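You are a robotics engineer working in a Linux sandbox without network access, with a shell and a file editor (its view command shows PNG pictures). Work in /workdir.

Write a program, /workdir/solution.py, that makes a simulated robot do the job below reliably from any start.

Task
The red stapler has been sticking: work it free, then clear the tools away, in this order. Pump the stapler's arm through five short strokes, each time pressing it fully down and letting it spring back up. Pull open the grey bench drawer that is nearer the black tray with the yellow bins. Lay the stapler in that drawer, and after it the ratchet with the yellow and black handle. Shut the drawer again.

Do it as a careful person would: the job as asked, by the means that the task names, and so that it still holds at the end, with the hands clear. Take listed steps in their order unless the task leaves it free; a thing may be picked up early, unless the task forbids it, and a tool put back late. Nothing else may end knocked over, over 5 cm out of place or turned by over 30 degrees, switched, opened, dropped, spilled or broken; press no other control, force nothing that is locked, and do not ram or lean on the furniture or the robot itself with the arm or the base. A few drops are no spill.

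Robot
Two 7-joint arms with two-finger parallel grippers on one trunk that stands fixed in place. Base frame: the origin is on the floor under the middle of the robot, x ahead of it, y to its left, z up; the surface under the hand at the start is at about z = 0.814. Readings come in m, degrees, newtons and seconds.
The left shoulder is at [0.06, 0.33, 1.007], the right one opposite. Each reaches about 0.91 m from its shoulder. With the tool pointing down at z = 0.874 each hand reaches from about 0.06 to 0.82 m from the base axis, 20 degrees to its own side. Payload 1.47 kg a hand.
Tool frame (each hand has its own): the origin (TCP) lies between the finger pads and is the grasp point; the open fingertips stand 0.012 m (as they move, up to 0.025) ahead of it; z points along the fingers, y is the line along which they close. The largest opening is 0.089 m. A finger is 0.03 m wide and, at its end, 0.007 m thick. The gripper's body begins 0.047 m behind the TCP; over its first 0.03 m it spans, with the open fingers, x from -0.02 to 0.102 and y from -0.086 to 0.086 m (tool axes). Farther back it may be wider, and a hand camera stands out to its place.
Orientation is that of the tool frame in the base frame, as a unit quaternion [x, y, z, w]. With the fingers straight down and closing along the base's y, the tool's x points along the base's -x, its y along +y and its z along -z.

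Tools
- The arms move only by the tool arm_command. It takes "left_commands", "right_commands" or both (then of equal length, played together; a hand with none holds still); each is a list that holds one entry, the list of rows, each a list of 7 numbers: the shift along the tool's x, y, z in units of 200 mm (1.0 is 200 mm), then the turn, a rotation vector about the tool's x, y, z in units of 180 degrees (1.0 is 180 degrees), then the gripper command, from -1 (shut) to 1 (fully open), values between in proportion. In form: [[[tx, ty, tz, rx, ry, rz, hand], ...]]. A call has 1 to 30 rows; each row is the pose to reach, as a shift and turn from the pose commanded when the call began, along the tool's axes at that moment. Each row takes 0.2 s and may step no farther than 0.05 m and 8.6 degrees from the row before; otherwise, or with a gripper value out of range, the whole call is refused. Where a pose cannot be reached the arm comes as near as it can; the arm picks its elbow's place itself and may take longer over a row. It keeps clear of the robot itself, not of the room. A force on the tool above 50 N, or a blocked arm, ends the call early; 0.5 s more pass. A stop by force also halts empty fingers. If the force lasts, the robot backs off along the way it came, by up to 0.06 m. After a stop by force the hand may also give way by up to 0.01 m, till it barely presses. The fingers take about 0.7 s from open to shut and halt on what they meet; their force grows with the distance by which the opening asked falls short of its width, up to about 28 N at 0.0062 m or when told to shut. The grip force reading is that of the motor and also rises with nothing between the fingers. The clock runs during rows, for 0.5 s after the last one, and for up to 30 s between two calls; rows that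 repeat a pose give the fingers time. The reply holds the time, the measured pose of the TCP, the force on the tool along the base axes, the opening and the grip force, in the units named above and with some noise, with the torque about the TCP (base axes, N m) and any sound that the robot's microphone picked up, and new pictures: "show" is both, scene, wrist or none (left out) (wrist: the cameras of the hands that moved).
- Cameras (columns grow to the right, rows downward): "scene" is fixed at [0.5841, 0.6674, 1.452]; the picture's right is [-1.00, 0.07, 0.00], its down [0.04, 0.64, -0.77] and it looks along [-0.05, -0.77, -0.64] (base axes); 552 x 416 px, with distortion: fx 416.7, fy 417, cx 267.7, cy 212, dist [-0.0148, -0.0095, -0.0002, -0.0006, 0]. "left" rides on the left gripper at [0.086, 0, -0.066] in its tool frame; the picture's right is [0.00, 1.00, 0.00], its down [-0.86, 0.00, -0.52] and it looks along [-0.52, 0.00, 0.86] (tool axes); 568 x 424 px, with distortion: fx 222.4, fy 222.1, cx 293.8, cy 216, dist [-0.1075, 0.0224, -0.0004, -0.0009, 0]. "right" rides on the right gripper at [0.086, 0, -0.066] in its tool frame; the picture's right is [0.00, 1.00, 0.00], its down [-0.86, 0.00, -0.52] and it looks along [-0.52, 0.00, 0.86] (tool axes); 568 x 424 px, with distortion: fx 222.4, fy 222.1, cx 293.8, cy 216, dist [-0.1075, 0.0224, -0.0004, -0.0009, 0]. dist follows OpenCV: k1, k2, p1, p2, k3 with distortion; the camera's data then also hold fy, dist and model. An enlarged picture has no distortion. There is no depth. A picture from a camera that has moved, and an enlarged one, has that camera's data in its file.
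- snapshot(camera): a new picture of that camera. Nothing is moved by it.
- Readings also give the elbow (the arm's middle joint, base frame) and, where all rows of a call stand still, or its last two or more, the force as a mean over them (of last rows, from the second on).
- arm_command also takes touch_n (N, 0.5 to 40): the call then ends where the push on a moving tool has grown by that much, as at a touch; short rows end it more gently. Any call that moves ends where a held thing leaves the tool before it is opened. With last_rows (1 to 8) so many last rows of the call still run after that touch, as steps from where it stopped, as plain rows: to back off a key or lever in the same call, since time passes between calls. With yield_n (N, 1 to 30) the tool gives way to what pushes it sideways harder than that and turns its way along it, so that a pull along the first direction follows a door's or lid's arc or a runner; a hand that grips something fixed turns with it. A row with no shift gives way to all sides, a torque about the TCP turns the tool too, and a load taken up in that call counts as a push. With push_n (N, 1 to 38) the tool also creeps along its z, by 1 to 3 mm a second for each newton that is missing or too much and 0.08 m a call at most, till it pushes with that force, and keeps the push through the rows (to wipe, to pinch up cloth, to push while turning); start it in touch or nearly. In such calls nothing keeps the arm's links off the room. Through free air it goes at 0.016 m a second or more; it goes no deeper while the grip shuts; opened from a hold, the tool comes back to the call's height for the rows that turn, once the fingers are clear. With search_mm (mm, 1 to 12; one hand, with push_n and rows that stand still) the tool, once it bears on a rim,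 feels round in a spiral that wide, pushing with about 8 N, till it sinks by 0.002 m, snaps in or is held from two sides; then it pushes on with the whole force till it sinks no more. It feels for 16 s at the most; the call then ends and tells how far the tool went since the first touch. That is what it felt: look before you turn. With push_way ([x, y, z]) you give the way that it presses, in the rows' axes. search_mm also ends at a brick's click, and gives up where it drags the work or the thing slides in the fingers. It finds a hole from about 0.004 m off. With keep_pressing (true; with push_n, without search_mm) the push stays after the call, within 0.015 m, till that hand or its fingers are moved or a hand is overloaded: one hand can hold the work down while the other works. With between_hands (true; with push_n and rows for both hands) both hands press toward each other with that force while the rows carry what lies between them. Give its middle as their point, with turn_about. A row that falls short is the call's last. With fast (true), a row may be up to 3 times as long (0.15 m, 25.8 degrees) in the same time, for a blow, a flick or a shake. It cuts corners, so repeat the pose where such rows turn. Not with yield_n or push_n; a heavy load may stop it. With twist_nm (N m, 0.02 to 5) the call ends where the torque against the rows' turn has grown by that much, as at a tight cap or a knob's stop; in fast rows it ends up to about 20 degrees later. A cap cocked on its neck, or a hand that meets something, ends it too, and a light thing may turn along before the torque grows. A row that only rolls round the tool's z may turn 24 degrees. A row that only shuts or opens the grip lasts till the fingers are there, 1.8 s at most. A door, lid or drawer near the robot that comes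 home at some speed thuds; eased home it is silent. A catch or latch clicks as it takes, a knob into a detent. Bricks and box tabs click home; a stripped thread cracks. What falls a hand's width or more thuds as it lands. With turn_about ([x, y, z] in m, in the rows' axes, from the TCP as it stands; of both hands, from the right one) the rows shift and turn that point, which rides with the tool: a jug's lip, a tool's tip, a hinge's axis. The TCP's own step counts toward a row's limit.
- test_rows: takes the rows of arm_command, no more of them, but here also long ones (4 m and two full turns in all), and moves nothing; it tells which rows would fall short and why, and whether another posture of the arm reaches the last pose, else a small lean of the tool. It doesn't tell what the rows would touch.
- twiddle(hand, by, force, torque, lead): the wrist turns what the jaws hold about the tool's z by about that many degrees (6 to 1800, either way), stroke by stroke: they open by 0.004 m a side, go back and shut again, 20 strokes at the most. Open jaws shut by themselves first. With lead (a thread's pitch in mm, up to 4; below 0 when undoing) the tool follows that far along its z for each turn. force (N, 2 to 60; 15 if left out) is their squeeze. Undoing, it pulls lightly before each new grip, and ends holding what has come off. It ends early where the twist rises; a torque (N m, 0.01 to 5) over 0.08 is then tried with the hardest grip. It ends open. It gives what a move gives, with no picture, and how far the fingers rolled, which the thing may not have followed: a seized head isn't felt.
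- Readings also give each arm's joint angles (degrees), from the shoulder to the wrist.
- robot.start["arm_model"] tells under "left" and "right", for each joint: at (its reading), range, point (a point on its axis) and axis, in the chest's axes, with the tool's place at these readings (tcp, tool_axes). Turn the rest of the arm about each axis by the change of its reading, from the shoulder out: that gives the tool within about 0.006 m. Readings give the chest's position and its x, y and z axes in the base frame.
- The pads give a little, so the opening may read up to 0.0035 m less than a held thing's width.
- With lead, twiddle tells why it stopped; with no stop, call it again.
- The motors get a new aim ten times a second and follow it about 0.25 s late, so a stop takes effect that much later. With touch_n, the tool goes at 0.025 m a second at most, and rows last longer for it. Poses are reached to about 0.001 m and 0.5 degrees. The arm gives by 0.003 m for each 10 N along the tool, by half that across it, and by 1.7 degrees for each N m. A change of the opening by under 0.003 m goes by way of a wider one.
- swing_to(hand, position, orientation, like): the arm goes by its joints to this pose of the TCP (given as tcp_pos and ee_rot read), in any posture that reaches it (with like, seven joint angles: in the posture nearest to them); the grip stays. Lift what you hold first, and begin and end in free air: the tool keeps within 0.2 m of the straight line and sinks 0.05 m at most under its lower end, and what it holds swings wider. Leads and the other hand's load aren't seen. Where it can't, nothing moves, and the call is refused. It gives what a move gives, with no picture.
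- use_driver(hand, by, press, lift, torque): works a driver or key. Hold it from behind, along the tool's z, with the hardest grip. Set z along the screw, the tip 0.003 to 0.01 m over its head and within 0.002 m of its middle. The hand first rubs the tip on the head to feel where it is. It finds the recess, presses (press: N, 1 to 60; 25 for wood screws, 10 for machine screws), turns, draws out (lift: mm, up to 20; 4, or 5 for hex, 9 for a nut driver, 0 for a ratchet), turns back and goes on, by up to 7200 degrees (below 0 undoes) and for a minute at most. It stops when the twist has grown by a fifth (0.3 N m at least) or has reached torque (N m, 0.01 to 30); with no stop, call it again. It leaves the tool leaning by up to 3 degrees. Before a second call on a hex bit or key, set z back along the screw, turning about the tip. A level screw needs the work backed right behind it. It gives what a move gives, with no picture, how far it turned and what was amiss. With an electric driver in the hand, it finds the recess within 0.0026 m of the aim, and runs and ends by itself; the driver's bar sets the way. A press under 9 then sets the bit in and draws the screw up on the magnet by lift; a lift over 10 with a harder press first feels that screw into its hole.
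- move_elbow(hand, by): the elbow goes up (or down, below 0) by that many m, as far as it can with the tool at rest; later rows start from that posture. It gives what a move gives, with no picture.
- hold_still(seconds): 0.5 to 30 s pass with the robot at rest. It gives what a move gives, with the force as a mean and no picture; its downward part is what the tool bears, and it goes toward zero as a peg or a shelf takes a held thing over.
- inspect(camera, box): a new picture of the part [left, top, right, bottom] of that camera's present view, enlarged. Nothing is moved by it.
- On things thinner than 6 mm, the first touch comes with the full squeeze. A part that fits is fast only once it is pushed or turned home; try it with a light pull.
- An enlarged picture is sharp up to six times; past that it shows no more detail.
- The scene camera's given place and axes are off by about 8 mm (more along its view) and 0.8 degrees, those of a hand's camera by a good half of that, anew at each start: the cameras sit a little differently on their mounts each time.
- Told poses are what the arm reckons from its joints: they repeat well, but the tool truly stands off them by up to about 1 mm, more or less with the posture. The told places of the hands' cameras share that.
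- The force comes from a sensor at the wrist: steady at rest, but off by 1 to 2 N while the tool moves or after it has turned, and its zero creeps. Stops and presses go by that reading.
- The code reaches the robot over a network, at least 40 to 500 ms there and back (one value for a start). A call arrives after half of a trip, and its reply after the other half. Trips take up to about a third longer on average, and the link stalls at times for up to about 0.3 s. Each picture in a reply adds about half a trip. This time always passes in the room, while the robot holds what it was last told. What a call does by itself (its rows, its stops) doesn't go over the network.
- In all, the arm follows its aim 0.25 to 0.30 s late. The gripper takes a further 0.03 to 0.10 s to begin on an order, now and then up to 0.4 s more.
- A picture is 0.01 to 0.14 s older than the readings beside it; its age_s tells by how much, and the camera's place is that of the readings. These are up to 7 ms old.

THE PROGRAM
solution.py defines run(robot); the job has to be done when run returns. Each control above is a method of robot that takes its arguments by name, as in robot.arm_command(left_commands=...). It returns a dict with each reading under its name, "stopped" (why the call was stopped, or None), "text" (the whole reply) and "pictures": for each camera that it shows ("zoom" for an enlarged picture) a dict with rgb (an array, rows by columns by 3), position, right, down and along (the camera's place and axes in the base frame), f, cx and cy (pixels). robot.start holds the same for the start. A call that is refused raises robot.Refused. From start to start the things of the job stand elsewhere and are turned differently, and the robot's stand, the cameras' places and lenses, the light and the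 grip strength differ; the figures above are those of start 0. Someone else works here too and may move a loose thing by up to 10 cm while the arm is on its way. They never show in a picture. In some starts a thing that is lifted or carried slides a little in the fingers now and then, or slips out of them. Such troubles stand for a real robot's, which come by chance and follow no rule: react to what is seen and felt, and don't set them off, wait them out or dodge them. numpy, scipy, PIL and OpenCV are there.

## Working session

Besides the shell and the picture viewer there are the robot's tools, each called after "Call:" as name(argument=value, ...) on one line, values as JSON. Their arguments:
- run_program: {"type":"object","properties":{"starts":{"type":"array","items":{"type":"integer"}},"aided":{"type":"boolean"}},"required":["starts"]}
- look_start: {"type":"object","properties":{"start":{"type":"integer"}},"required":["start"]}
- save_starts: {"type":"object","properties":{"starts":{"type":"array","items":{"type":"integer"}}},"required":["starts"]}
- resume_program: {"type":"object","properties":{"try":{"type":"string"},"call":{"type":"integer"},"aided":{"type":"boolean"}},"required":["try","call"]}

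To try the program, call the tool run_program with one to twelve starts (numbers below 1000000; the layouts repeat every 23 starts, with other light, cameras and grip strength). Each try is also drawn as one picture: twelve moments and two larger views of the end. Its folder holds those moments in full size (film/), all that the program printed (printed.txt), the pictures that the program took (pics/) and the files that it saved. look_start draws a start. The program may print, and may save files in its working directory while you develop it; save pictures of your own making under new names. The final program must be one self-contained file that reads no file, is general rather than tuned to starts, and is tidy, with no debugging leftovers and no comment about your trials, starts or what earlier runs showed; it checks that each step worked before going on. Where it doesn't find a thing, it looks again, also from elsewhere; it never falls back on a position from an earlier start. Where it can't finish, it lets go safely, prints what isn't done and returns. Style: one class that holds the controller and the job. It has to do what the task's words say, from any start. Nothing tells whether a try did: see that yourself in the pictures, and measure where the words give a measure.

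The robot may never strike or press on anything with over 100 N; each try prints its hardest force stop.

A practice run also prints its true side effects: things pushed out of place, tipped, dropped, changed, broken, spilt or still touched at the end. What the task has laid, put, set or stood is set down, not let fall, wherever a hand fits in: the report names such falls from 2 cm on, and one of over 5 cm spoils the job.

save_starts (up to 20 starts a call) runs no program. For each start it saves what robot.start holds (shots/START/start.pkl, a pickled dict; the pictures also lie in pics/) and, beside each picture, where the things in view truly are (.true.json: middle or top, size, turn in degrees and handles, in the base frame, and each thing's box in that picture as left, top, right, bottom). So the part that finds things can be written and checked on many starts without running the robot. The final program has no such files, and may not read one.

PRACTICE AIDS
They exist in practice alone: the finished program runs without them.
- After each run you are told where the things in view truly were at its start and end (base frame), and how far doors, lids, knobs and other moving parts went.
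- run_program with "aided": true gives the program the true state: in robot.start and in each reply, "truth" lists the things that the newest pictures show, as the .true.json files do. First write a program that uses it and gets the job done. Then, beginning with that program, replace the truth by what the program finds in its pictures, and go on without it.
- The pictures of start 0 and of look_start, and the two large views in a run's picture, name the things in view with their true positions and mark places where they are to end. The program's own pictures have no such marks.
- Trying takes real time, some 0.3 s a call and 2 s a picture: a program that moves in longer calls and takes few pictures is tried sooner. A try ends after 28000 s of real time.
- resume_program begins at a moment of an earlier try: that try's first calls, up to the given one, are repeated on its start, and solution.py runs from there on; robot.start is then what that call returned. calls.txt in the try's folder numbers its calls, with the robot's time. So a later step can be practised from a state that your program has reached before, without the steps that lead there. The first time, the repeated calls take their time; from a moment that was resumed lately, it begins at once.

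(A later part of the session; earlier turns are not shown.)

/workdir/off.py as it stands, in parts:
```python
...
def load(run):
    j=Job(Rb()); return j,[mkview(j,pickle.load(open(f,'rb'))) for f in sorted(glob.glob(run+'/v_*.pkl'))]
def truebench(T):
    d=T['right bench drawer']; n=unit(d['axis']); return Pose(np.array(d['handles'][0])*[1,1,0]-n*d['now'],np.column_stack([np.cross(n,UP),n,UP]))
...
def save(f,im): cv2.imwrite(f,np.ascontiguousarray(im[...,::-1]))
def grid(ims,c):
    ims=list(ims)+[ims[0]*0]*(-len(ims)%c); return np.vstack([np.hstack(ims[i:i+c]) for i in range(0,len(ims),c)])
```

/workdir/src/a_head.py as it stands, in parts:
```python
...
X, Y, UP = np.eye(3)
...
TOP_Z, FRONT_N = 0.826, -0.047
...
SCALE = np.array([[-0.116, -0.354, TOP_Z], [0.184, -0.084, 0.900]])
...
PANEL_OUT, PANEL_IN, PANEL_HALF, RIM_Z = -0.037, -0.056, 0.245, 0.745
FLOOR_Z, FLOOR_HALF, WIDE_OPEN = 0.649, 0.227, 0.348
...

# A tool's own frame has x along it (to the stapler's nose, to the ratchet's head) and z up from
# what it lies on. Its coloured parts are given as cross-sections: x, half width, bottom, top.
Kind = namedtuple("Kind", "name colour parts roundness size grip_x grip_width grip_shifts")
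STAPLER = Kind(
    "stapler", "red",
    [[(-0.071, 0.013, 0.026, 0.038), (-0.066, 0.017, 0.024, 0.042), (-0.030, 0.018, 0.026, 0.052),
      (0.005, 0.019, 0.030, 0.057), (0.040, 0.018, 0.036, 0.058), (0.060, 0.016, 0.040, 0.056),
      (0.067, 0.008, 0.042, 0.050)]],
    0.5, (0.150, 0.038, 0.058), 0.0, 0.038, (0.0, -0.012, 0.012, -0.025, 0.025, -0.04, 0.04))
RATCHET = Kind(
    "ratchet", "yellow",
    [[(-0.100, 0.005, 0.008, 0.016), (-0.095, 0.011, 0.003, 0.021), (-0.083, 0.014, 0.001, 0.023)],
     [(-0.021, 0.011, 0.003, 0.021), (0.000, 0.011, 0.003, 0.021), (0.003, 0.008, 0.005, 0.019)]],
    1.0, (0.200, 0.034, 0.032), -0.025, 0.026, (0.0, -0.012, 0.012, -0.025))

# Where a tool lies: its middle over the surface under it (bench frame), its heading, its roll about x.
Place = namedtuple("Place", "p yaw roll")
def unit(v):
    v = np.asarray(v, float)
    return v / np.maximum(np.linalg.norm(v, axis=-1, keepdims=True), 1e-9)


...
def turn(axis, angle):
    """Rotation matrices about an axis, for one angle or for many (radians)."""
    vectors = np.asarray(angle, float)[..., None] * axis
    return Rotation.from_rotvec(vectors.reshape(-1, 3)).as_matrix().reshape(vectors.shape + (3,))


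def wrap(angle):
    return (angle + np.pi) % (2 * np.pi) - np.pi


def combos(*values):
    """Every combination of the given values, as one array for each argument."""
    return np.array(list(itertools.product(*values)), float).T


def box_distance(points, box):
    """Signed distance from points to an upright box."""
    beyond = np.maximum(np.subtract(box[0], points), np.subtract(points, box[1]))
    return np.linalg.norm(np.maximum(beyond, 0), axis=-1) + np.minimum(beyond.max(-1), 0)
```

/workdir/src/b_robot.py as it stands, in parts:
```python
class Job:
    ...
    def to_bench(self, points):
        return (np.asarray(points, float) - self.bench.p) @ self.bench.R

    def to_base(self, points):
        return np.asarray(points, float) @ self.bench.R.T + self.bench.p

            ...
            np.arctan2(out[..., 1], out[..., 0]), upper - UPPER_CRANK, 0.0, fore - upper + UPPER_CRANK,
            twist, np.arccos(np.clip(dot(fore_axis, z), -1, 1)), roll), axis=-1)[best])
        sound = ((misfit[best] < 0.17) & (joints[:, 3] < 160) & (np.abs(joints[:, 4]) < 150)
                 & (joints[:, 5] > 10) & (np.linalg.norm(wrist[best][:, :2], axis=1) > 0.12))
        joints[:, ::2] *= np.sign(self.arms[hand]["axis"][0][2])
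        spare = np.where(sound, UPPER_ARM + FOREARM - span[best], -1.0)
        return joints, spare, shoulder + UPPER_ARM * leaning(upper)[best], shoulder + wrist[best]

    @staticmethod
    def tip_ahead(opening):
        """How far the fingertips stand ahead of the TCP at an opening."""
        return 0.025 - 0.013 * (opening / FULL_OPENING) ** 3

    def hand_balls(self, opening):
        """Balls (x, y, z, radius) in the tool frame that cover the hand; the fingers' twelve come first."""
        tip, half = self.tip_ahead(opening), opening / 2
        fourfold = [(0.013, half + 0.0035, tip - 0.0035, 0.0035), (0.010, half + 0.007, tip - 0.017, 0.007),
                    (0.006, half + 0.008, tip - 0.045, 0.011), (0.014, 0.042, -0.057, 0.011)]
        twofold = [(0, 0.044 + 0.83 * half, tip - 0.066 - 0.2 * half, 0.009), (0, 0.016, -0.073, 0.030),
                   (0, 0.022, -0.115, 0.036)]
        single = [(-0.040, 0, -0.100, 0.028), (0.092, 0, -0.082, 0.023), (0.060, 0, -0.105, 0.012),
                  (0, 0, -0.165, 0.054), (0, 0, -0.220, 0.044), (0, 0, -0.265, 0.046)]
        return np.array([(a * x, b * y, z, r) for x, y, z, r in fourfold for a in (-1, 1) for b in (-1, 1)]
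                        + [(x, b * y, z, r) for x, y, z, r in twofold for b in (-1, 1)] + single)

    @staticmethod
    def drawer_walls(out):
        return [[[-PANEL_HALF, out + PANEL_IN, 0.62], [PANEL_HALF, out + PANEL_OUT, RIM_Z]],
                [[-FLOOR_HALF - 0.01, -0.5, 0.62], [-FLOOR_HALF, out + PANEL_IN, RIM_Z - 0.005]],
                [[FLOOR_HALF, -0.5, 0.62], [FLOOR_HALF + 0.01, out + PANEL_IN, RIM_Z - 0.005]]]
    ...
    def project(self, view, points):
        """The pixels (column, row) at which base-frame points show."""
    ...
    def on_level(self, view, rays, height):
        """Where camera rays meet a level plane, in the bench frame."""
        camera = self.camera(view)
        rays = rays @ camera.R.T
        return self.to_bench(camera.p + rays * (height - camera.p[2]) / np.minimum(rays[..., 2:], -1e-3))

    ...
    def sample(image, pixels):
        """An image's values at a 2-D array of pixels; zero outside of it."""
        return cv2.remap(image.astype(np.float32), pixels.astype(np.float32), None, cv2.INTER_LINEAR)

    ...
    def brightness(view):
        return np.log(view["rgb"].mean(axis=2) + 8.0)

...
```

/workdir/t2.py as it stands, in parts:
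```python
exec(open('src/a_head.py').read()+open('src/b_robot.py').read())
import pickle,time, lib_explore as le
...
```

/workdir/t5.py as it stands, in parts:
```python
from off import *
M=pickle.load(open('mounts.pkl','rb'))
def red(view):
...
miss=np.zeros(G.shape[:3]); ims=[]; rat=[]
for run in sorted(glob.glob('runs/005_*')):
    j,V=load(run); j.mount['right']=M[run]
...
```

```bash
cd /workdir; python3 - <<'E'
s=open('src/a_head.py').read()
i=s.index("# A tool's own frame"); k=s.index("# Where a tool lies")
s=s[:i]+'''# A tool's own frame has x along it (to the stapler's nose, to the ratchet's head) and z up from
# what it lies on. Its grips are places along x, the best first.
Kind = namedtuple("Kind", "name size grip_width grips")
STAPLER = Kind("stapler", (0.150, 0.038, 0.058), 0.038, (-0.005, 0.008, -0.018, 0.02, -0.03, 0.035, -0.045))
RATCHET = Kind("ratchet", (0.200, 0.034, 0.032), 0.027, (-0.028, -0.015, -0.04, -0.052))

# Cross-sections of the stapler's red cap (x, half width, bottom, top), and the spot on it to press.
CAP = [(-0.0719, 0.0116, 0.0277, 0.0389), (-0.0670, 0.0170, 0.0271, 0.0409), (-0.0302, 0.0175, 0.0270, 0.0525),
       (0.0049, 0.0190, 0.0345, 0.0569), (0.0398, 0.0176, 0.0389, 0.0585), (0.0614, 0.0160, 0.0431, 0.0572),
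       (0.0679, 0.0082, 0.0439, 0.0546)]
PRESS_SPOT, STROKE = np.array([0.041, 0.0, 0.058]), 0.0155

'''+s[k:]
open('src/a_head.py','w').write(s)
s=open('src/b_robot.py').read()
i=s.index("    @staticmethod\n    def yellow")
s=s[:i]+'''    @staticmethod
    def yellow(view):
        """How yellow each pixel is, from 0 to 1."""
        r, g, b = np.moveaxis(cv2.GaussianBlur(view["rgb"].astype(np.float32), (0, 0), 0.7), -1, 0)
        return np.clip(4 * (g - b - 0.8 * np.abs(r - g)) / (g + 40) - 0.2, 0, 1)

    @staticmethod
    def red(view):
        """Which pixels are red; faint reflections beside a stronger red are left out."""
        r, g, b = np.moveaxis(cv2.GaussianBlur(view["rgb"].astype(np.float32), (0, 0), 0.7), -1, 0)
        strength = (r - g) * ((r - g > 0.22 * r + 8) & (np.abs(g - b) < 0.33 * (r - g) + 2))
        return strength > 0.4 * ndimage.maximum_filter(strength, 15)

'''
open('src/b_robot.py','w').write(s)
E
cat > src/d_tools.py <<'E'
    # ------------------------------------------------------------------ finding the tools

    def bears(self, point):
        """Whether the bench top, the scale or the open drawer has a surface at this bench point."""
        u, n, z = point
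        if z == FLOOR_Z:
            return abs(u) < FLOOR_HALF and -0.14 < n < self.drawer + PANEL_IN and self.drawer > 0.1
        on_scale = box_distance(np.array([u, n]), SCALE[:, :2]) < 0
        return -0.53 < u < 0.3 and -0.78 < n < FRONT_N + 0.01 and on_scale == (z > TOP_Z)

    @staticmethod
    def cap_points(roll):
        """Points on the stapler's red cap, with the stapler upright or rolled onto a side."""
        angle = np.arange(16) * np.pi / 8
        c, s = [np.sign(wave) * np.sqrt(np.abs(wave)) for wave in (np.cos(angle), np.sin(angle))]
        points = np.vstack([np.column_stack([np.full(16, x), half * c, (low + high + (high - low) * s) / 2])
                            for x, half, low, high in CAP])
        _, width, height = STAPLER.size
        return (points - height / 2 * UP) @ turn(X, roll).T + (width if roll else height) / 2 * UP

    def fit_cap(self, view, outline, start):
        """Lay the stapler's cap over an outline in a picture; gives (misfit in m, place)."""
        camera = self.camera(view)
        ways = turn(UP, np.arange(24) * np.pi / 12)[:, :2, 0].T
        distance = np.linalg.norm(self.to_base(start.p) - camera.p)
        facing = Rotation.align_vectors([unit(outline).mean(axis=0)], [UP])[0].as_matrix()
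        rays = outline @ facing
        extent = (rays[:, :2] / rays[:, 2:] @ ways).max(axis=0)
        cap, free = self.cap_points(start.roll), view["free"].astype(np.float32)

        def placed(guess):
            points = self.to_base(cap @ turn(UP, guess[2]).T + [*guess[:2], start.p[2]])
            return points, self.sample(free, self.project(view, points[None]))[0] > 0.5

        def misfits(guess):
            points, shown = placed(guess)
            local = (points - camera.p) @ camera.R @ facing
            spans = local[:, :2] / np.maximum(local[:, 2:], 1e-3) @ ways
            gaps = distance * (extent - spans.max(axis=0))
            return np.where(shown[spans.argmax(axis=0)] | (gaps > 0), gaps, 0.15 * gaps)

        fit = least_squares(misfits, [*start.p[:2], start.yaw], loss="soft_l1", f_scale=0.001,
                            x_scale=[0.01, 0.01, 0.15], max_nfev=25)
        misfit = np.abs(fit.fun).mean() if placed(fit.x)[1].mean() > 0.5 else np.inf
        return misfit, Place(np.r_[fit.x[:2], start.p[2]], wrap(fit.x[2]), start.roll)

    def stapler_matches(self, view, height):
        """Places on one level at which the stapler explains a red patch: (misfit, place), good below 1."""
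        mask = cv2.morphologyEx(self.red(view).astype(np.uint8), cv2.MORPH_OPEN, np.ones((3, 3), np.uint8))
        for contour in cv2.findContours(mask, cv2.RETR_EXTERNAL, cv2.CHAIN_APPROX_NONE)[0]:
            hull = cv2.convexHull(contour)
            outline = view["rays"][hull[:, 0, 1], hull[:, 0, 0]]
            flat = self.on_level(view, outline, height + 0.04)[:, :2]
            centre, sides, angle = cv2.minAreaRect(flat.astype(np.float32))
            if not (0.09 < max(sides) < 0.2 and min(sides) > 0.012 and self.bears([*centre, height])):
                continue
            inside = cv2.fillConvexPoly(np.zeros_like(mask), hull, 1) > 0
            if mask[inside].sum() < 0.72 * (view["free"] | mask)[inside].sum():
                continue
            yaw = np.radians(angle + 90 * (sides[1] > sides[0]))
            for half_turn, roll in itertools.product((0, np.pi), (0.0, np.pi / 2, -np.pi / 2)):
                misfit, place = self.fit_cap(view, outline, Place(np.r_[centre, height], yaw + half_turn, roll))
                yield misfit / 0.003 + 0.1 * (roll != 0), place

    def ratchet_matches(self, view, height):
        """Places on one level at which the ratchet explains the picture: (misfit, place), good below 1."""
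        layers = np.dstack([self.yellow(view), self.brightness(view), view["free"]]).astype(np.float32)

        def look_up(points):
            points = np.concatenate([points, np.full(points.shape[:2] + (1,), height + 0.016)], axis=2)
            return np.moveaxis(self.sample(layers, self.project(view, self.to_base(points))), -1, 0)

        def under(guesses, x, y):
            """The layers at points of the ratchet, for each guess (u, n, yaw)."""
            c, s = np.cos(guesses[:, 2:]), np.sin(guesses[:, 2:])
            return look_up(guesses[:, None, :2] + np.stack([c * x - s * y, s * x + c * y], axis=-1))

        x, y = combos(np.arange(-0.1085, 0.012, 0.003), np.arange(-0.0195, 0.02, 0.003))
        end = (x < -0.083) & (np.hypot((x + 0.086) / 0.0155, y / 0.015) < 1)
        collar = (np.abs(x + 0.009) < 0.013) & (np.abs(y) < 0.012)
        rubber = (np.abs(x + 0.052) < 0.027) & (np.abs(y) < 0.011)

        def likeness(guesses):
            yellow, light, seen = under(guesses, x, y)

            def mean(values, where):
                return (values * seen * where).sum(1, keepdims=True) / ((seen * where).sum(1, keepdims=True) + 1e-6)

            product = np.clip((mean(light, end | collar) - mean(light, rubber)) / 0.2, 0, 1)
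            for band, zone in ((end, x < -0.052), (collar, x > -0.052)):
                a, b = yellow - mean(yellow, zone), band - mean(band, zone)
                match = mean(a * b, zone) / np.sqrt((mean(a * a, zone) + 0.003) * mean(b * b, zone) + 1e-9)
                product *= np.maximum(match, 0) * (seen[:, band].mean(1, keepdims=True) > 0.4)
            return np.sqrt(product[:, 0])

        def round_head(guess):
            angle, radius = combos(np.arange(24) * np.pi / 12, np.arange(0.011, 0.0225, 0.001))
            _, light, seen = under(guess[None], 0.083 + radius * np.cos(angle), radius * np.sin(angle))
            contrast = np.percentile(np.ptp(light.reshape(24, -1), axis=1), 25)
            return min(contrast / 0.5, 1) if seen.mean() > 0.8 else 0.5

        cells = np.stack(np.meshgrid(np.arange(-0.56, 0.32, 0.003), np.arange(-0.80, 0.32, 0.003)), axis=-1)
        yellow = look_up(cells)[0]
        spots = cv2.GaussianBlur(yellow, (0, 0), 2) - cv2.GaussianBlur(yellow, (0, 0), 6)
        for spot in cells[(spots > 0.15) & (spots == ndimage.maximum_filter(spots, 7))]:
            if not self.bears([*spot, height]):
                continue
            yaws = np.radians(np.arange(0, 360, 5.0))
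            guesses = np.column_stack([spot + 0.009 * turn(UP, yaws)[:, :2, 0], yaws])
            scores = likeness(guesses)
            for size in (0.003, 0.003, 0.0015, 0.0007) if scores.max() > 0.3 else ():
                guesses = guesses[scores.argmax()] + size * combos((-1, 0, 1), (-1, 0, 1), (-24, -12, 0, 12, 24)).T
                scores = likeness(guesses)
            best = guesses[scores.argmax()]
            yield (1 - scores.max()) / 0.5 + 0.4 * (1 - round_head(best)), Place(np.r_[best[:2], height], wrap(best[2]), 0.0)

    def recognise(self, view, kind, near=None):
        """Where a picture shows a tool to lie, or None. Of like matches, one that lies as seen before wins."""
        def rank(match):
            misfit, place = match
            familiar = near is not None and place.roll == near.roll and abs(wrap(place.yaw - near.yaw)) < 0.5
            return misfit - 0.12 * familiar

        search = self.stapler_matches if kind is STAPLER else self.ratchet_matches
        matches = [match for height in (TOP_Z, FLOOR_Z, SCALE[1, 2]) for match in search(view, height)]
        misfit, place = min(matches, key=rank, default=(np.inf, None))
        return place if misfit < 1 else None

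E
cat >> off.py <<'E'
def trueplace(j,T,kind):
    t=T[kind.name]; c=j.to_bench(np.r_[t['centre'][:2],t['foot_top_z'][0]])
    a=unit(np.cross(T['stapler arm']['axis'],UP)) if kind.name=='stapler' else turn(UP,np.radians(t['yaw']))[:,0]
    a=a@j.bench.R; return Place(c,np.arctan2(a[1],a[0]),0)
def matches(j,v,kind):
    f=j.stapler_matches if kind is STAPLER else j.ratchet_matches
    return sorted([m for h in (TOP_Z,FLOOR_Z,SCALE[1,2]) for m in f(v,h)],key=lambda m:m[0])
E
cat > t6.py <<'E'
from off import *
M=pickle.load(open('mounts.pkl','rb'))
for run in sorted(glob.glob('runs/005_*')):
    j,V=load(run); j.mount['right']=M[run]; j.bench=truebench(V[0]['truth'])
    for kind in (STAPLER,RATCHET):
        out=[]; t0=time.time()
        for v in V:
            m=matches(j,v,kind); t=trueplace(j,v['truth'],kind)
            ok=lambda p:np.linalg.norm(p.p-t.p)<0.01 and abs(wrap(p.yaw-t.yaw))<0.2
            g=[x for x in m if ok(x[1])]; b=[x[0] for x in m if not ok(x[1])]+[9]
            out.append(('%.0f|%.2f'%(1000*np.linalg.norm(g[0][1].p-t.p),g[0][0]) if g else '-')+'/%.2f'%b[0])
        print(run[-2:],kind.name[:2],' '.join(out).replace('0.','.').replace('9.00',''),'%.1fs'%(time.time()-t0))
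E
python3 t6.py
```

```text
10 st 0|.11/1.47 1|.15/1.15 -/ 1|.65/.91 -/ -/ 0|.18/.26 0|.18/1.42 0|.16/.56 2.0s
10 ra 2|.23/.86 2|.19/.73 1|.17/.79 3|.48/.75 -/2.20 1|.14/.79 8|.41/.83 -/2.16 -/1.16 2.2s
13 st 1|.26/.44 2|inf/2.52 -/ 3|.15/.60 -/ 4|.10/1.44 1|.13/.19 2|.17/1.56 1|.15/.26 2.0s
13 ra 3|.44/.95 2|.37/.85 -/2.10 -/1.78 -/ 0|.15/.90 -/1.63 -/2.21 -/.79 1.1s
t2 st 1|.27/1.02 1|.27/.22 0|.27/.42 1|.14/1.16 1|inf/inf -/ 1|.30/.39 0|.24/.57 1|.12/1.13 1.8s
t2 ra 1|.41/.84 1|.43/.79 1|.14/.92 5|.44/.74 -/ 1|.32/.93 7|.50/.93 -/2.20 7|.75/1.08 1.6s
20 st 0|.16/1.46 1|.22/.98 -/ 0|.17/1.88 -/ 0|.22/.31 0|.15/.59 1|.20/.27 1|.23/1.10 1.8s
20 ra 2|.34/.82 2|.26/.84 5|.46/.79 1|.53/.81 -/2.35 0|.15/.95 1|.22/.79 2|.22/.87 5|.26/.84 1.9s
21 st 1|.18/.82 1|.27/.36 -/ 1|.25/2.07 -/ -/ 1|.16/.26 2|.17/1.25 1|.17/1.80 1.0s
21 ra 4|.36/.98 6|.43/.95 3|.26/1.00 -/.98 -/2.20 4|.45/.97 -/1.76 -/1.73 -/1.28 1.8s
t5 st 1|.27/.77 1|.16/.26 1|.30/1.00 1|.16/.35 -/ 1|.19/.28 1|.17/.22 0|.23/1.33 1|.35/1.15 0.9s
t5 ra 2|.36/.88 1|.21/.90 -/1.52 -/2.01 -/2.20 0|.17/.77 -/1.48 3|.25/.88 3|.67/1.09 1.2s
```

```bash
cd /workdir; sed -i 's|yield misfit / 0.003 + 0.1 \* (roll != 0), place|yield misfit / 0.0025 + 0.12 * (roll != 0), place|' src/d_tools.py; python3 - <<'E'
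s=open('src/d_tools.py').read()
s=s.replace('''            yield (1 - scores.max()) / 0.5 + 0.4 * (1 - round_head(best)), Place(np.r_[best[:2], height], wrap(best[2]), 0.0)
''','''            misfit = (1 - scores.max()) / 0.34 + 0.6 * (1 - round_head(best))
            yield misfit, Place(np.r_[best[:2], height], wrap(best[2]), 0.0)
''')
open('src/d_tools.py','w').write(s)
E
cat > t7.py <<'E'
from off import *
M=pickle.load(open('mounts.pkl','rb')); ims=[]
for run,ks in (('runs/005_start10',(4,7)),('runs/005_start13',(2,4)),('runs/005_start20',(4,8))):
    j,V=load(run); j.mount['right']=M[run]
    for k in ks:
        g=np.stack(np.meshgrid(np.arange(0.10,0.24,.001),np.arange(-.5,.1,.002),[0.74]),-1)[:,:,0]
        im=(255*(j.sample(V[k]['rgb'],j.project(V[k],g))/255)**0.5).astype(np.uint8); im[::4,80]=(0,255,0); im[25,::4]=(0,255,0); im[:5,::10]=(255,0,0); ims.append(im)
save('pics/a.png',grid(ims,6))
E
python3 t7.py
```

```text
(no output)
```

View /workdir/pics/a.png

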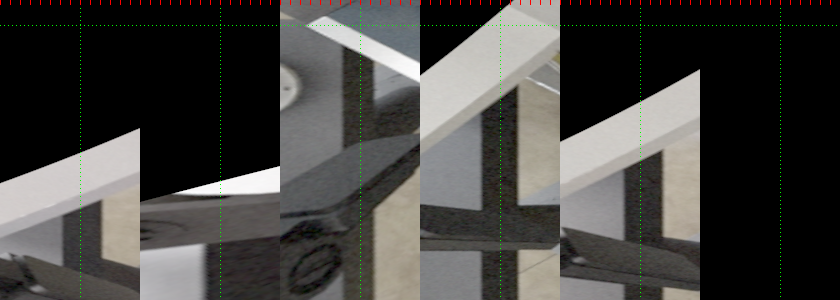

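```bash
cd /workdir && cat src/a_head.py
```

```text
"""Pump the red stapler five times, then shut it and the ratchet away in the bench drawer.

Things on the bench are given in the bench frame: its origin is on the floor under the middle
of the shut drawer's handle, u runs along the front edge away from the yellow bins, n points
out of the bench and z up. The frame itself is found with the hand cameras at every start.
"""
import itertools
import re
from collections import namedtuple

import cv2
import numpy as np
from scipy import ndimage
from scipy.optimize import least_squares
from scipy.spatial.transform import Rotation

X, Y, UP = np.eye(3)

# The robot (m, radians).
UPPER_ARM, FOREARM = 0.2977, 0.3512
UPPER_CRANK, FORE_CRANK = np.radians([10.16, 12.75])
WRIST_OFFSET, TOOL_LENGTH, FULL_OPENING = 0.076, 0.247, 0.089
HAND_CAMERA = np.array([0.086, 0.0, -0.066])
ROBOT_PLATE = np.array([[-0.12, -0.45, 0.68], [0.18, 0.45, 0.74]])

# The bench and its fittings (bench frame); boxes are [low corner, high corner].
TOP_Z, FRONT_N = 0.826, -0.047
MAT_FRONT, MAT_BACK, MAT_SIDE = -0.068, -0.761, -0.471
SCALE = np.array([[-0.116, -0.354, TOP_Z], [0.184, -0.084, 0.900]])
FITTINGS = [
    SCALE,
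    [[-0.84, -0.40, TOP_Z], [-0.527, -0.13, 0.941]],   # yellow bins
    [[0.20, -0.38, TOP_Z], [0.42, -0.07, 0.96]],       # blue bin
    [[-1.10, -0.80, TOP_Z], [-0.86, -0.62, 1.19]],     # tablet stand
]
CARCASS = [
    [[-1.10, -0.79, 0.754], [1.20, FRONT_N, TOP_Z]],
    [[-1.10, -0.79, 0.0], [-0.25, FRONT_N, 0.76]],
    [[0.25, -0.79, 0.0], [1.20, -0.035, 0.76]],
]

# The drawer, as it stands when shut.
HANDLE_Z, HANDLE_HALF, HANDLE_THICK = 0.700, 0.070, 0.012
PANEL_OUT, PANEL_IN, PANEL_HALF, RIM_Z = -0.037, -0.056, 0.245, 0.745
FLOOR_Z, FLOOR_HALF, WIDE_OPEN = 0.649, 0.227, 0.348

Pose = namedtuple("Pose", "p R")

# A tool's own frame has x along it (to the stapler's nose, to the ratchet's head) and z up from
# what it lies on. Its grips are places along x, the best first.
Kind = namedtuple("Kind", "name size grip_width grips")
STAPLER = Kind("stapler", (0.150, 0.038, 0.058), 0.038, (-0.005, 0.008, -0.018, 0.02, -0.03, 0.035, -0.045))
RATCHET = Kind("ratchet", (0.200, 0.034, 0.032), 0.027, (-0.028, -0.015, -0.04, -0.052))

# Cross-sections of the stapler's red cap (x, half width, bottom, top), and the spot on it to press.
CAP = [(-0.0719, 0.0116, 0.0277, 0.0389), (-0.0670, 0.0170, 0.0271, 0.0409), (-0.0302, 0.0175, 0.0270, 0.0525),
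       (0.0049, 0.0190, 0.0345, 0.0569), (0.0398, 0.0176, 0.0389, 0.0585), (0.0614, 0.0160, 0.0431, 0.0572),
       (0.0679, 0.0082, 0.0439, 0.0546)]
PRESS_SPOT, STROKE = np.array([0.041, 0.0, 0.058]), 0.0155

# Where a tool lies: its middle over the surface under it (bench frame), its heading, its roll about x.
Place = namedtuple("Place", "p yaw roll")


def unit(v):
    v = np.asarray(v, float)
    return v / np.maximum(np.linalg.norm(v, axis=-1, keepdims=True), 1e-9)


def dot(a, b):
    return np.sum(a * b, axis=-1)


def turn(axis, angle):
    """Rotation matrices about an axis, for one angle or for many (radians)."""
    vectors = np.asarray(angle, float)[..., None] * axis
    return Rotation.from_rotvec(vectors.reshape(-1, 3)).as_matrix().reshape(vectors.shape + (3,))


def wrap(angle):
    return (angle + np.pi) % (2 * np.pi) - np.pi


def combos(*values):
    """Every combination of the given values, as one array for each argument."""
    return np.array(list(itertools.product(*values)), float).T


def box_distance(points, box):
    """Signed distance from points to an upright box."""
    beyond = np.maximum(np.subtract(box[0], points), np.subtract(points, box[1]))
    return np.linalg.norm(np.maximum(beyond, 0), axis=-1) + np.minimum(beyond.max(-1), 0)
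```

```bash
cd /workdir && cat src/b_robot.py
```

```text
class Job:
    """The robot's controller and the job that it does."""

    class Trouble(Exception):
        """A step did not work out."""

    def __init__(self, robot):
        self.robot = robot
        self.state = dict(robot.start)
        chest = np.array(robot.start["chest position"])
        self.arms = robot.start["arm_model"]
        self.shoulder = {hand: chest + arm["point"][0] for hand, arm in self.arms.items()}
        self.opening = {hand: FULL_OPENING for hand in self.arms}
        self.mount = {hand: np.zeros(6) for hand in self.arms}
        self.bench = None
        self.drawer = 0.0

    # ------------------------------------------------------------------ frames and reach

    def to_bench(self, points):
        return (np.asarray(points, float) - self.bench.p) @ self.bench.R

    def to_base(self, points):
        return np.asarray(points, float) @ self.bench.R.T + self.bench.p

    def posture(self, hand, poses):
        """Elbow-up postures for tool poses: joint angles, spare reach, elbow and wrist places."""
        shoulder = self.shoulder[hand]
        p, R = poses.p.reshape(-1, 1, 3), poses.R.reshape(-1, 1, 3, 3)
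        z = R[..., 2]
        roll = np.radians(np.arange(-164, 165, 8.0))[None]
        offset = np.cos(roll)[..., None] * R[..., 0] - np.sin(roll)[..., None] * R[..., 1]
        wrist = p - TOOL_LENGTH * z - WRIST_OFFSET * offset - shoulder
        span = np.linalg.norm(wrist, axis=-1)
        out = unit(wrist * [1, 1, 0])

        def corner(beside, opposite):
            return np.arccos(np.clip((beside**2 + span**2 - opposite**2) / (2 * beside * span), -1, 1))

        def leaning(angle):
            return np.sin(angle)[..., None] * out + np.cos(angle)[..., None] * UP

        slope = np.arccos(wrist[..., 2] / span)
        upper = slope - corner(UPPER_ARM, FOREARM)
        fore = slope + corner(FOREARM, UPPER_ARM) + FORE_CRANK
        fore_axis, hinge, side = leaning(fore), np.cross(offset, z), np.cross(UP, out)
        twist = np.arctan2(dot(np.cross(side, hinge), fore_axis), dot(side, hinge))
        misfit = np.abs(np.arctan2(dot(fore_axis, hinge), dot(fore_axis, offset)))
        best = np.arange(len(span)), np.argmin(misfit + 0.05 * np.abs(twist), axis=1)
        joints = np.degrees(np.stack(np.broadcast_arrays(
            np.arctan2(out[..., 1], out[..., 0]), upper - UPPER_CRANK, 0.0, fore - upper + UPPER_CRANK,
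            twist, np.arccos(np.clip(dot(fore_axis, z), -1, 1)), roll), axis=-1)[best])
        sound = ((misfit[best] < 0.17) & (joints[:, 3] < 160) & (np.abs(joints[:, 4]) < 150)
                 & (joints[:, 5] > 10) & (np.linalg.norm(wrist[best][:, :2], axis=1) > 0.12))
        joints[:, ::2] *= np.sign(self.arms[hand]["axis"][0][2])
        spare = np.where(sound, UPPER_ARM + FOREARM - span[best], -1.0)
        return joints, spare, shoulder + UPPER_ARM * leaning(upper)[best], shoulder + wrist[best]

    @staticmethod
    def tip_ahead(opening):
        """How far the fingertips stand ahead of the TCP at an opening."""
        return 0.025 - 0.013 * (opening / FULL_OPENING) ** 3

    def hand_balls(self, opening):
        """Balls (x, y, z, radius) in the tool frame that cover the hand; the fingers' twelve come first."""
        tip, half = self.tip_ahead(opening), opening / 2
        fourfold = [(0.013, half + 0.0035, tip - 0.0035, 0.0035), (0.010, half + 0.007, tip - 0.017, 0.007),
                    (0.006, half + 0.008, tip - 0.045, 0.011), (0.014, 0.042, -0.057, 0.011)]
        twofold = [(0, 0.044 + 0.83 * half, tip - 0.066 - 0.2 * half, 0.009), (0, 0.016, -0.073, 0.030),
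                   (0, 0.022, -0.115, 0.036)]
        single = [(-0.040, 0, -0.100, 0.028), (0.092, 0, -0.082, 0.023), (0.060, 0, -0.105, 0.012),
                  (0, 0, -0.165, 0.054), (0, 0, -0.220, 0.044), (0, 0, -0.265, 0.046)]
        return np.array([(a * x, b * y, z, r) for x, y, z, r in fourfold for a in (-1, 1) for b in (-1, 1)]
                        + [(x, b * y, z, r) for x, y, z, r in twofold for b in (-1, 1)] + single)

    @staticmethod
    def drawer_walls(out):
        return [[[-PANEL_HALF, out + PANEL_IN, 0.62], [PANEL_HALF, out + PANEL_OUT, RIM_Z]],
                [[-FLOOR_HALF - 0.01, -0.5, 0.62], [-FLOOR_HALF, out + PANEL_IN, RIM_Z - 0.005]],
                [[FLOOR_HALF, -0.5, 0.62], [FLOOR_HALF + 0.01, out + PANEL_IN, RIM_Z - 0.005]]]

    def assess(self, hand, poses, opening, drawer=None):
        """For tool poses: joint angles, spare reach, and the room between the arm and the furniture."""
        joints, spare, elbow, wrist = self.posture(hand, poses)
        balls = self.hand_balls(opening)
        centres = poses.p.reshape(-1, 1, 3) + balls[:, :3] @ poses.R.reshape(-1, 3, 3).transpose(0, 2, 1)
        forearm = wrist[:, None] + np.linspace(0, 1, 4)[:, None] * (elbow - wrist)[:, None]
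        centres = np.concatenate([centres, forearm], axis=1)
        gaps = box_distance(centres, ROBOT_PLATE)
        local = self.to_bench(centres)
        for box in FITTINGS + CARCASS[1:] + self.drawer_walls(self.drawer if drawer is None else drawer):
            gaps = np.minimum(gaps, box_distance(local, box))
        over_top = box_distance(local, CARCASS[0])
        over_top[:, :12] += np.where(local[:, :12, 2] > TOP_Z, 0.03, 0.0)   # the fingers work on the top
        room = (np.minimum(gaps, over_top) - np.r_[balls[:, 3], 0.075, 0.075, 0.075, 0.06]).min(1)
        return joints, spare, room

    # ------------------------------------------------------------------ moving

    def call(self, control, **arguments):
        reply = getattr(self.robot, control)(**arguments)
        self.state.update(reply)
        return reply

    def pose(self, hand):
        return Pose(np.array(self.state[hand + "_tcp_pos"], float),
                    Rotation.from_quat(self.state[hand + "_ee_rot"]).as_matrix())

    def width(self, hand):
        return self.state[hand + "_grip_width"]

    def force(self, hand):
        return np.array(self.state[hand + "_force"], float)

    def follow(self, hand, poses, **options):
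        """Send tool poses as rows, one each, till they are done or a call is stopped."""
        grip = float(np.clip(2 * self.opening[hand] / FULL_OPENING - 1, -1, 1))
        poses = list(poses)
        while True:
            here = self.pose(hand)
            poses = self.line(here, poses[0], 0.045)[:-1][:20] + poses
            rows = [[*((pose.p - here.p) @ here.R / 0.2).tolist(),
                     *(Rotation.from_matrix(here.R.T @ pose.R).as_rotvec() / np.pi).tolist(), grip]
                    for pose in poses[:30]]
            rows = list(itertools.takewhile(lambda row: np.linalg.norm(row[3:6]) < 0.9, rows))
            reply = self.call("arm_command", **{hand + "_commands": [rows]}, **options)
            poses = poses[len(rows):]
            if reply["stopped"] or not poses:
                return reply

    @staticmethod
    def line(start, end, step):
        """Evenly spaced poses after start, up to end."""
        swivel = Rotation.from_matrix(end.R @ start.R.T).as_rotvec()
        count = int(max(np.linalg.norm(end.p - start.p) / step, np.linalg.norm(swivel) / np.radians(8))) + 1
        return [Pose(start.p + part * (end.p - start.p), turn(swivel, part) @ start.R)
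                for part in np.arange(1, count + 1) / count]

    def move(self, hand, goal, step=0.03, **options):
        return self.follow(hand, self.line(self.pose(hand), goal, step), **options)

    def shift(self, hand, by, step=0.03, **options):
        here = self.pose(hand)
        return self.move(hand, Pose(here.p + by, here.R), step, **options)

    def set_fingers(self, hand, opening):
        self.opening[hand] = opening
        return self.follow(hand, [self.pose(hand)] * 2)

    def is_at(self, hand, goal, within=0.006):
        here = self.pose(hand)
        return (np.linalg.norm(here.p - goal.p) < within
                and Rotation.from_matrix(here.R @ goal.R.T).magnitude() < np.radians(3))

    def passable(self, hand, poses, room_needed):
        """Whether the arm can run through these poses in one posture, clear of the furniture."""
        joints, spare, room = self.assess(hand, Pose(*map(np.array, zip(*poses))), self.opening[hand])
        joints = np.vstack([self.state[hand + "_joint angles"], joints])
        return spare.min() > 0 and room.min() > room_needed and np.abs(np.diff(joints, axis=0)).max() < 50

    def swing(self, hand, goal):
        self.call("swing_to", hand=hand, position=goal.p.tolist(), like=self.posture(hand, goal)[0][0].tolist(),
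                  orientation=Rotation.from_matrix(goal.R).as_quat().tolist())

    def aloft(self, hand, pose, height):
        """The pose raised to a height, and drawn in toward the shoulder as far as reach asks."""
        inward = unit((self.shoulder[hand] - pose.p) * [1, 1, 0])
        places = pose.p + max(height - pose.p[2], 0) * UP + np.arange(0, 0.2, 0.01)[:, None] * inward
        return Pose(places[np.argmax(self.posture(hand, Pose(places, pose.R))[1] > 0.002)], pose.R)

    def travel(self, hand, goal):
        """Take the empty hand to a pose: straight over the tools where it can, else by a high swing."""
        here = self.pose(hand)
        low = TOP_Z + 0.10 if np.linalg.norm((goal.p - here.p)[:2]) > 0.02 else 0.0
        corners = [here, self.aloft(hand, here, low), self.aloft(hand, goal, low), goal]
        poses = [pose for a, b in zip(corners, corners[1:]) for pose in self.line(a, b, 0.035)]
        if self.bench is not None and self.passable(hand, poses, 0.004):
            self.follow(hand, poses)
        else:
            high = TOP_Z + 0.21
            if here.p[2] < high:
                self.move(hand, self.aloft(hand, here, TOP_Z + 0.10))
                self.move(hand, self.aloft(hand, here, high))
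            self.swing(hand, self.aloft(hand, goal, high))
            if goal.p[2] < high:
                self.move(hand, self.aloft(hand, goal, TOP_Z + 0.10))
                self.move(hand, goal)
        if not self.is_at(hand, goal) and not self.state["stopped"]:
            self.move(hand, goal)
        if not self.is_at(hand, goal, 0.012):
            raise self.Trouble(f"the {hand} hand did not get where it was sent")

    def park(self, hand):
        side = np.sign(self.shoulder[hand][1])
        self.travel(hand, Pose(self.shoulder[hand] + [0.27, 0.19 * side, 0.10],
                               turn(UP, 0.6 * side) @ turn(X, np.pi)))

    # ------------------------------------------------------------------ pictures

    @staticmethod
    def camera_pose(target, distance, heading, slant, roll):
        """Tool poses that put a point in the part of the hand camera's view that the fingers leave free."""
        sight = turn(UP, heading) @ turn(Y, -slant) @ turn(UP, roll) @ turn(X, np.pi)
        R = sight @ turn(Y, np.radians(17))
        return Pose(target - np.asarray(distance)[..., None] * sight[..., 2] - R @ HAND_CAMERA, R)

    def look_at(self, hand, target, distance, slant=0.0, roll=0.0, veer=0.0):
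        """Take a picture of a bench point from as near to the asked view (degrees) as the arm allows."""
        target = self.to_base(target)
        away = target - self.shoulder[hand]
        slants, rolls, veers, ranges = combos(range(-20, 61, 5), range(-90, 91, 15), (0, veer / 2, veer),
                                              distance * np.array([0.85, 1, 1.2, 1.5]))
        poses = self.camera_pose(target, ranges, np.arctan2(away[1], away[0]) + np.radians(veers),
                                 np.radians(slants), np.radians(rolls))
        _, spare, room = self.assess(hand, poses, FULL_OPENING)
        cost = (np.abs(slants - slant) + 0.4 * np.abs(rolls - roll) + 0.4 * np.abs(veers - veer)
                + 60 * np.abs(ranges / distance - 1))
        cost[(spare < 0.01) | (room < 0.03) | (poses.p[:, 2] < TOP_Z + 0.10)] = np.inf
        if np.isinf(cost.min()):
            raise self.Trouble("no place to look from")
        self.travel(hand, Pose(poses.p[cost.argmin()], poses.R[cost.argmin()]))
        if self.opening[hand] < FULL_OPENING:
            self.set_fingers(hand, FULL_OPENING)
        return self.picture(hand)

    def picture(self, hand):
        """A hand camera's picture, with the ray of each pixel and a mask of what the hand leaves in view."""
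        view = dict(self.call("snapshot", camera=hand)["pictures"][hand], hand=hand)
        rows, columns = np.indices(view["rgb"].shape[:2])
        pixels = np.stack([columns, rows], axis=-1).astype(np.float32)
        lens = np.array([[view["f"], 0, view["cx"]], [0, view.get("fy", view["f"]), view["cy"]], [0, 0, 1]])
        flat = cv2.undistortPoints(pixels.reshape(-1, 1, 2), lens, np.array(view.get("dist", np.zeros(5)), float))
        view["rays"] = np.dstack([flat.reshape(pixels.shape), np.ones(rows.shape)])

        camera, tool = self.camera(view), self.pose(hand)
        origin, rays = (camera.p - tool.p) @ tool.R, view["rays"] @ (camera.R.T @ tool.R)
        half, tip = self.width(hand) / 2, self.tip_ahead(self.width(hand))
        view["free"] = np.ones(rows.shape, bool)
        for x in np.linspace(-0.017, 0.017, 5):
            cut = origin + rays * ((x - origin[0]) / np.minimum(rays[..., :1], -1e-6))
            beside, back = np.abs(cut[..., 1]) - half, tip - cut[..., 2]
            finger = (back > -0.003) & (beside > -0.002) & ((beside < 0.017) | (back > 0.03))
            view["free"] &= ~finger & (cut[..., 2] > -0.03)
        return view

    def camera(self, view):
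        """Where the camera stood for a picture, corrected by what is known of its mount."""
        axes = np.column_stack([view["right"], view["down"], view["along"]])
        error = self.mount[view["hand"]]
        return Pose(view["position"] + axes @ error[:3], axes @ turn(error[3:], 1.0))

    def project(self, view, points):
        """The pixels (column, row) at which base-frame points show."""
        camera = self.camera(view)
        local = (points - camera.p) @ camera.R
        x, y = np.moveaxis(np.clip(local[..., :2] / np.maximum(local[..., 2:], 1e-3), -4, 4), -1, 0)
        k1, k2, p1, p2, k3 = view.get("dist", np.zeros(5))
        r2 = np.minimum(x * x + y * y, 4.0)
        radial = 1 + r2 * (k1 + r2 * (k2 + r2 * k3))
        x, y = x * radial + 2 * p1 * x * y + p2 * (r2 + 2 * x * x), y * radial + p1 * (r2 + 2 * y * y) + 2 * p2 * x * y
        return np.stack([view["f"] * x + view["cx"], view.get("fy", view["f"]) * y + view["cy"]], axis=-1)

    def on_level(self, view, rays, height):
        """Where camera rays meet a level plane, in the bench frame."""
        camera = self.camera(view)
        rays = rays @ camera.R.T
        return self.to_bench(camera.p + rays * (height - camera.p[2]) / np.minimum(rays[..., 2:], -1e-3))

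    @staticmethod
    def sample(image, pixels):
        """An image's values at a 2-D array of pixels; zero outside of it."""
        return cv2.remap(image.astype(np.float32), pixels.astype(np.float32), None, cv2.INTER_LINEAR)

    @staticmethod
    def brightness(view):
        return np.log(view["rgb"].mean(axis=2) + 8.0)

    @staticmethod
    def yellow(view):
        """How yellow each pixel is, from 0 to 1."""
        r, g, b = np.moveaxis(cv2.GaussianBlur(view["rgb"].astype(np.float32), (0, 0), 0.7), -1, 0)
        return np.clip(4 * (g - b - 0.8 * np.abs(r - g)) / (g + 40) - 0.2, 0, 1)

    @staticmethod
    def red(view):
        """Which pixels are red; faint reflections beside a stronger red are left out."""
        r, g, b = np.moveaxis(cv2.GaussianBlur(view["rgb"].astype(np.float32), (0, 0), 0.7), -1, 0)
        strength = (r - g) * ((r - g > 0.22 * r + 8) & (np.abs(g - b) < 0.33 * (r - g) + 2))
        return strength > 0.4 * ndimage.maximum_filter(strength, 15)
```

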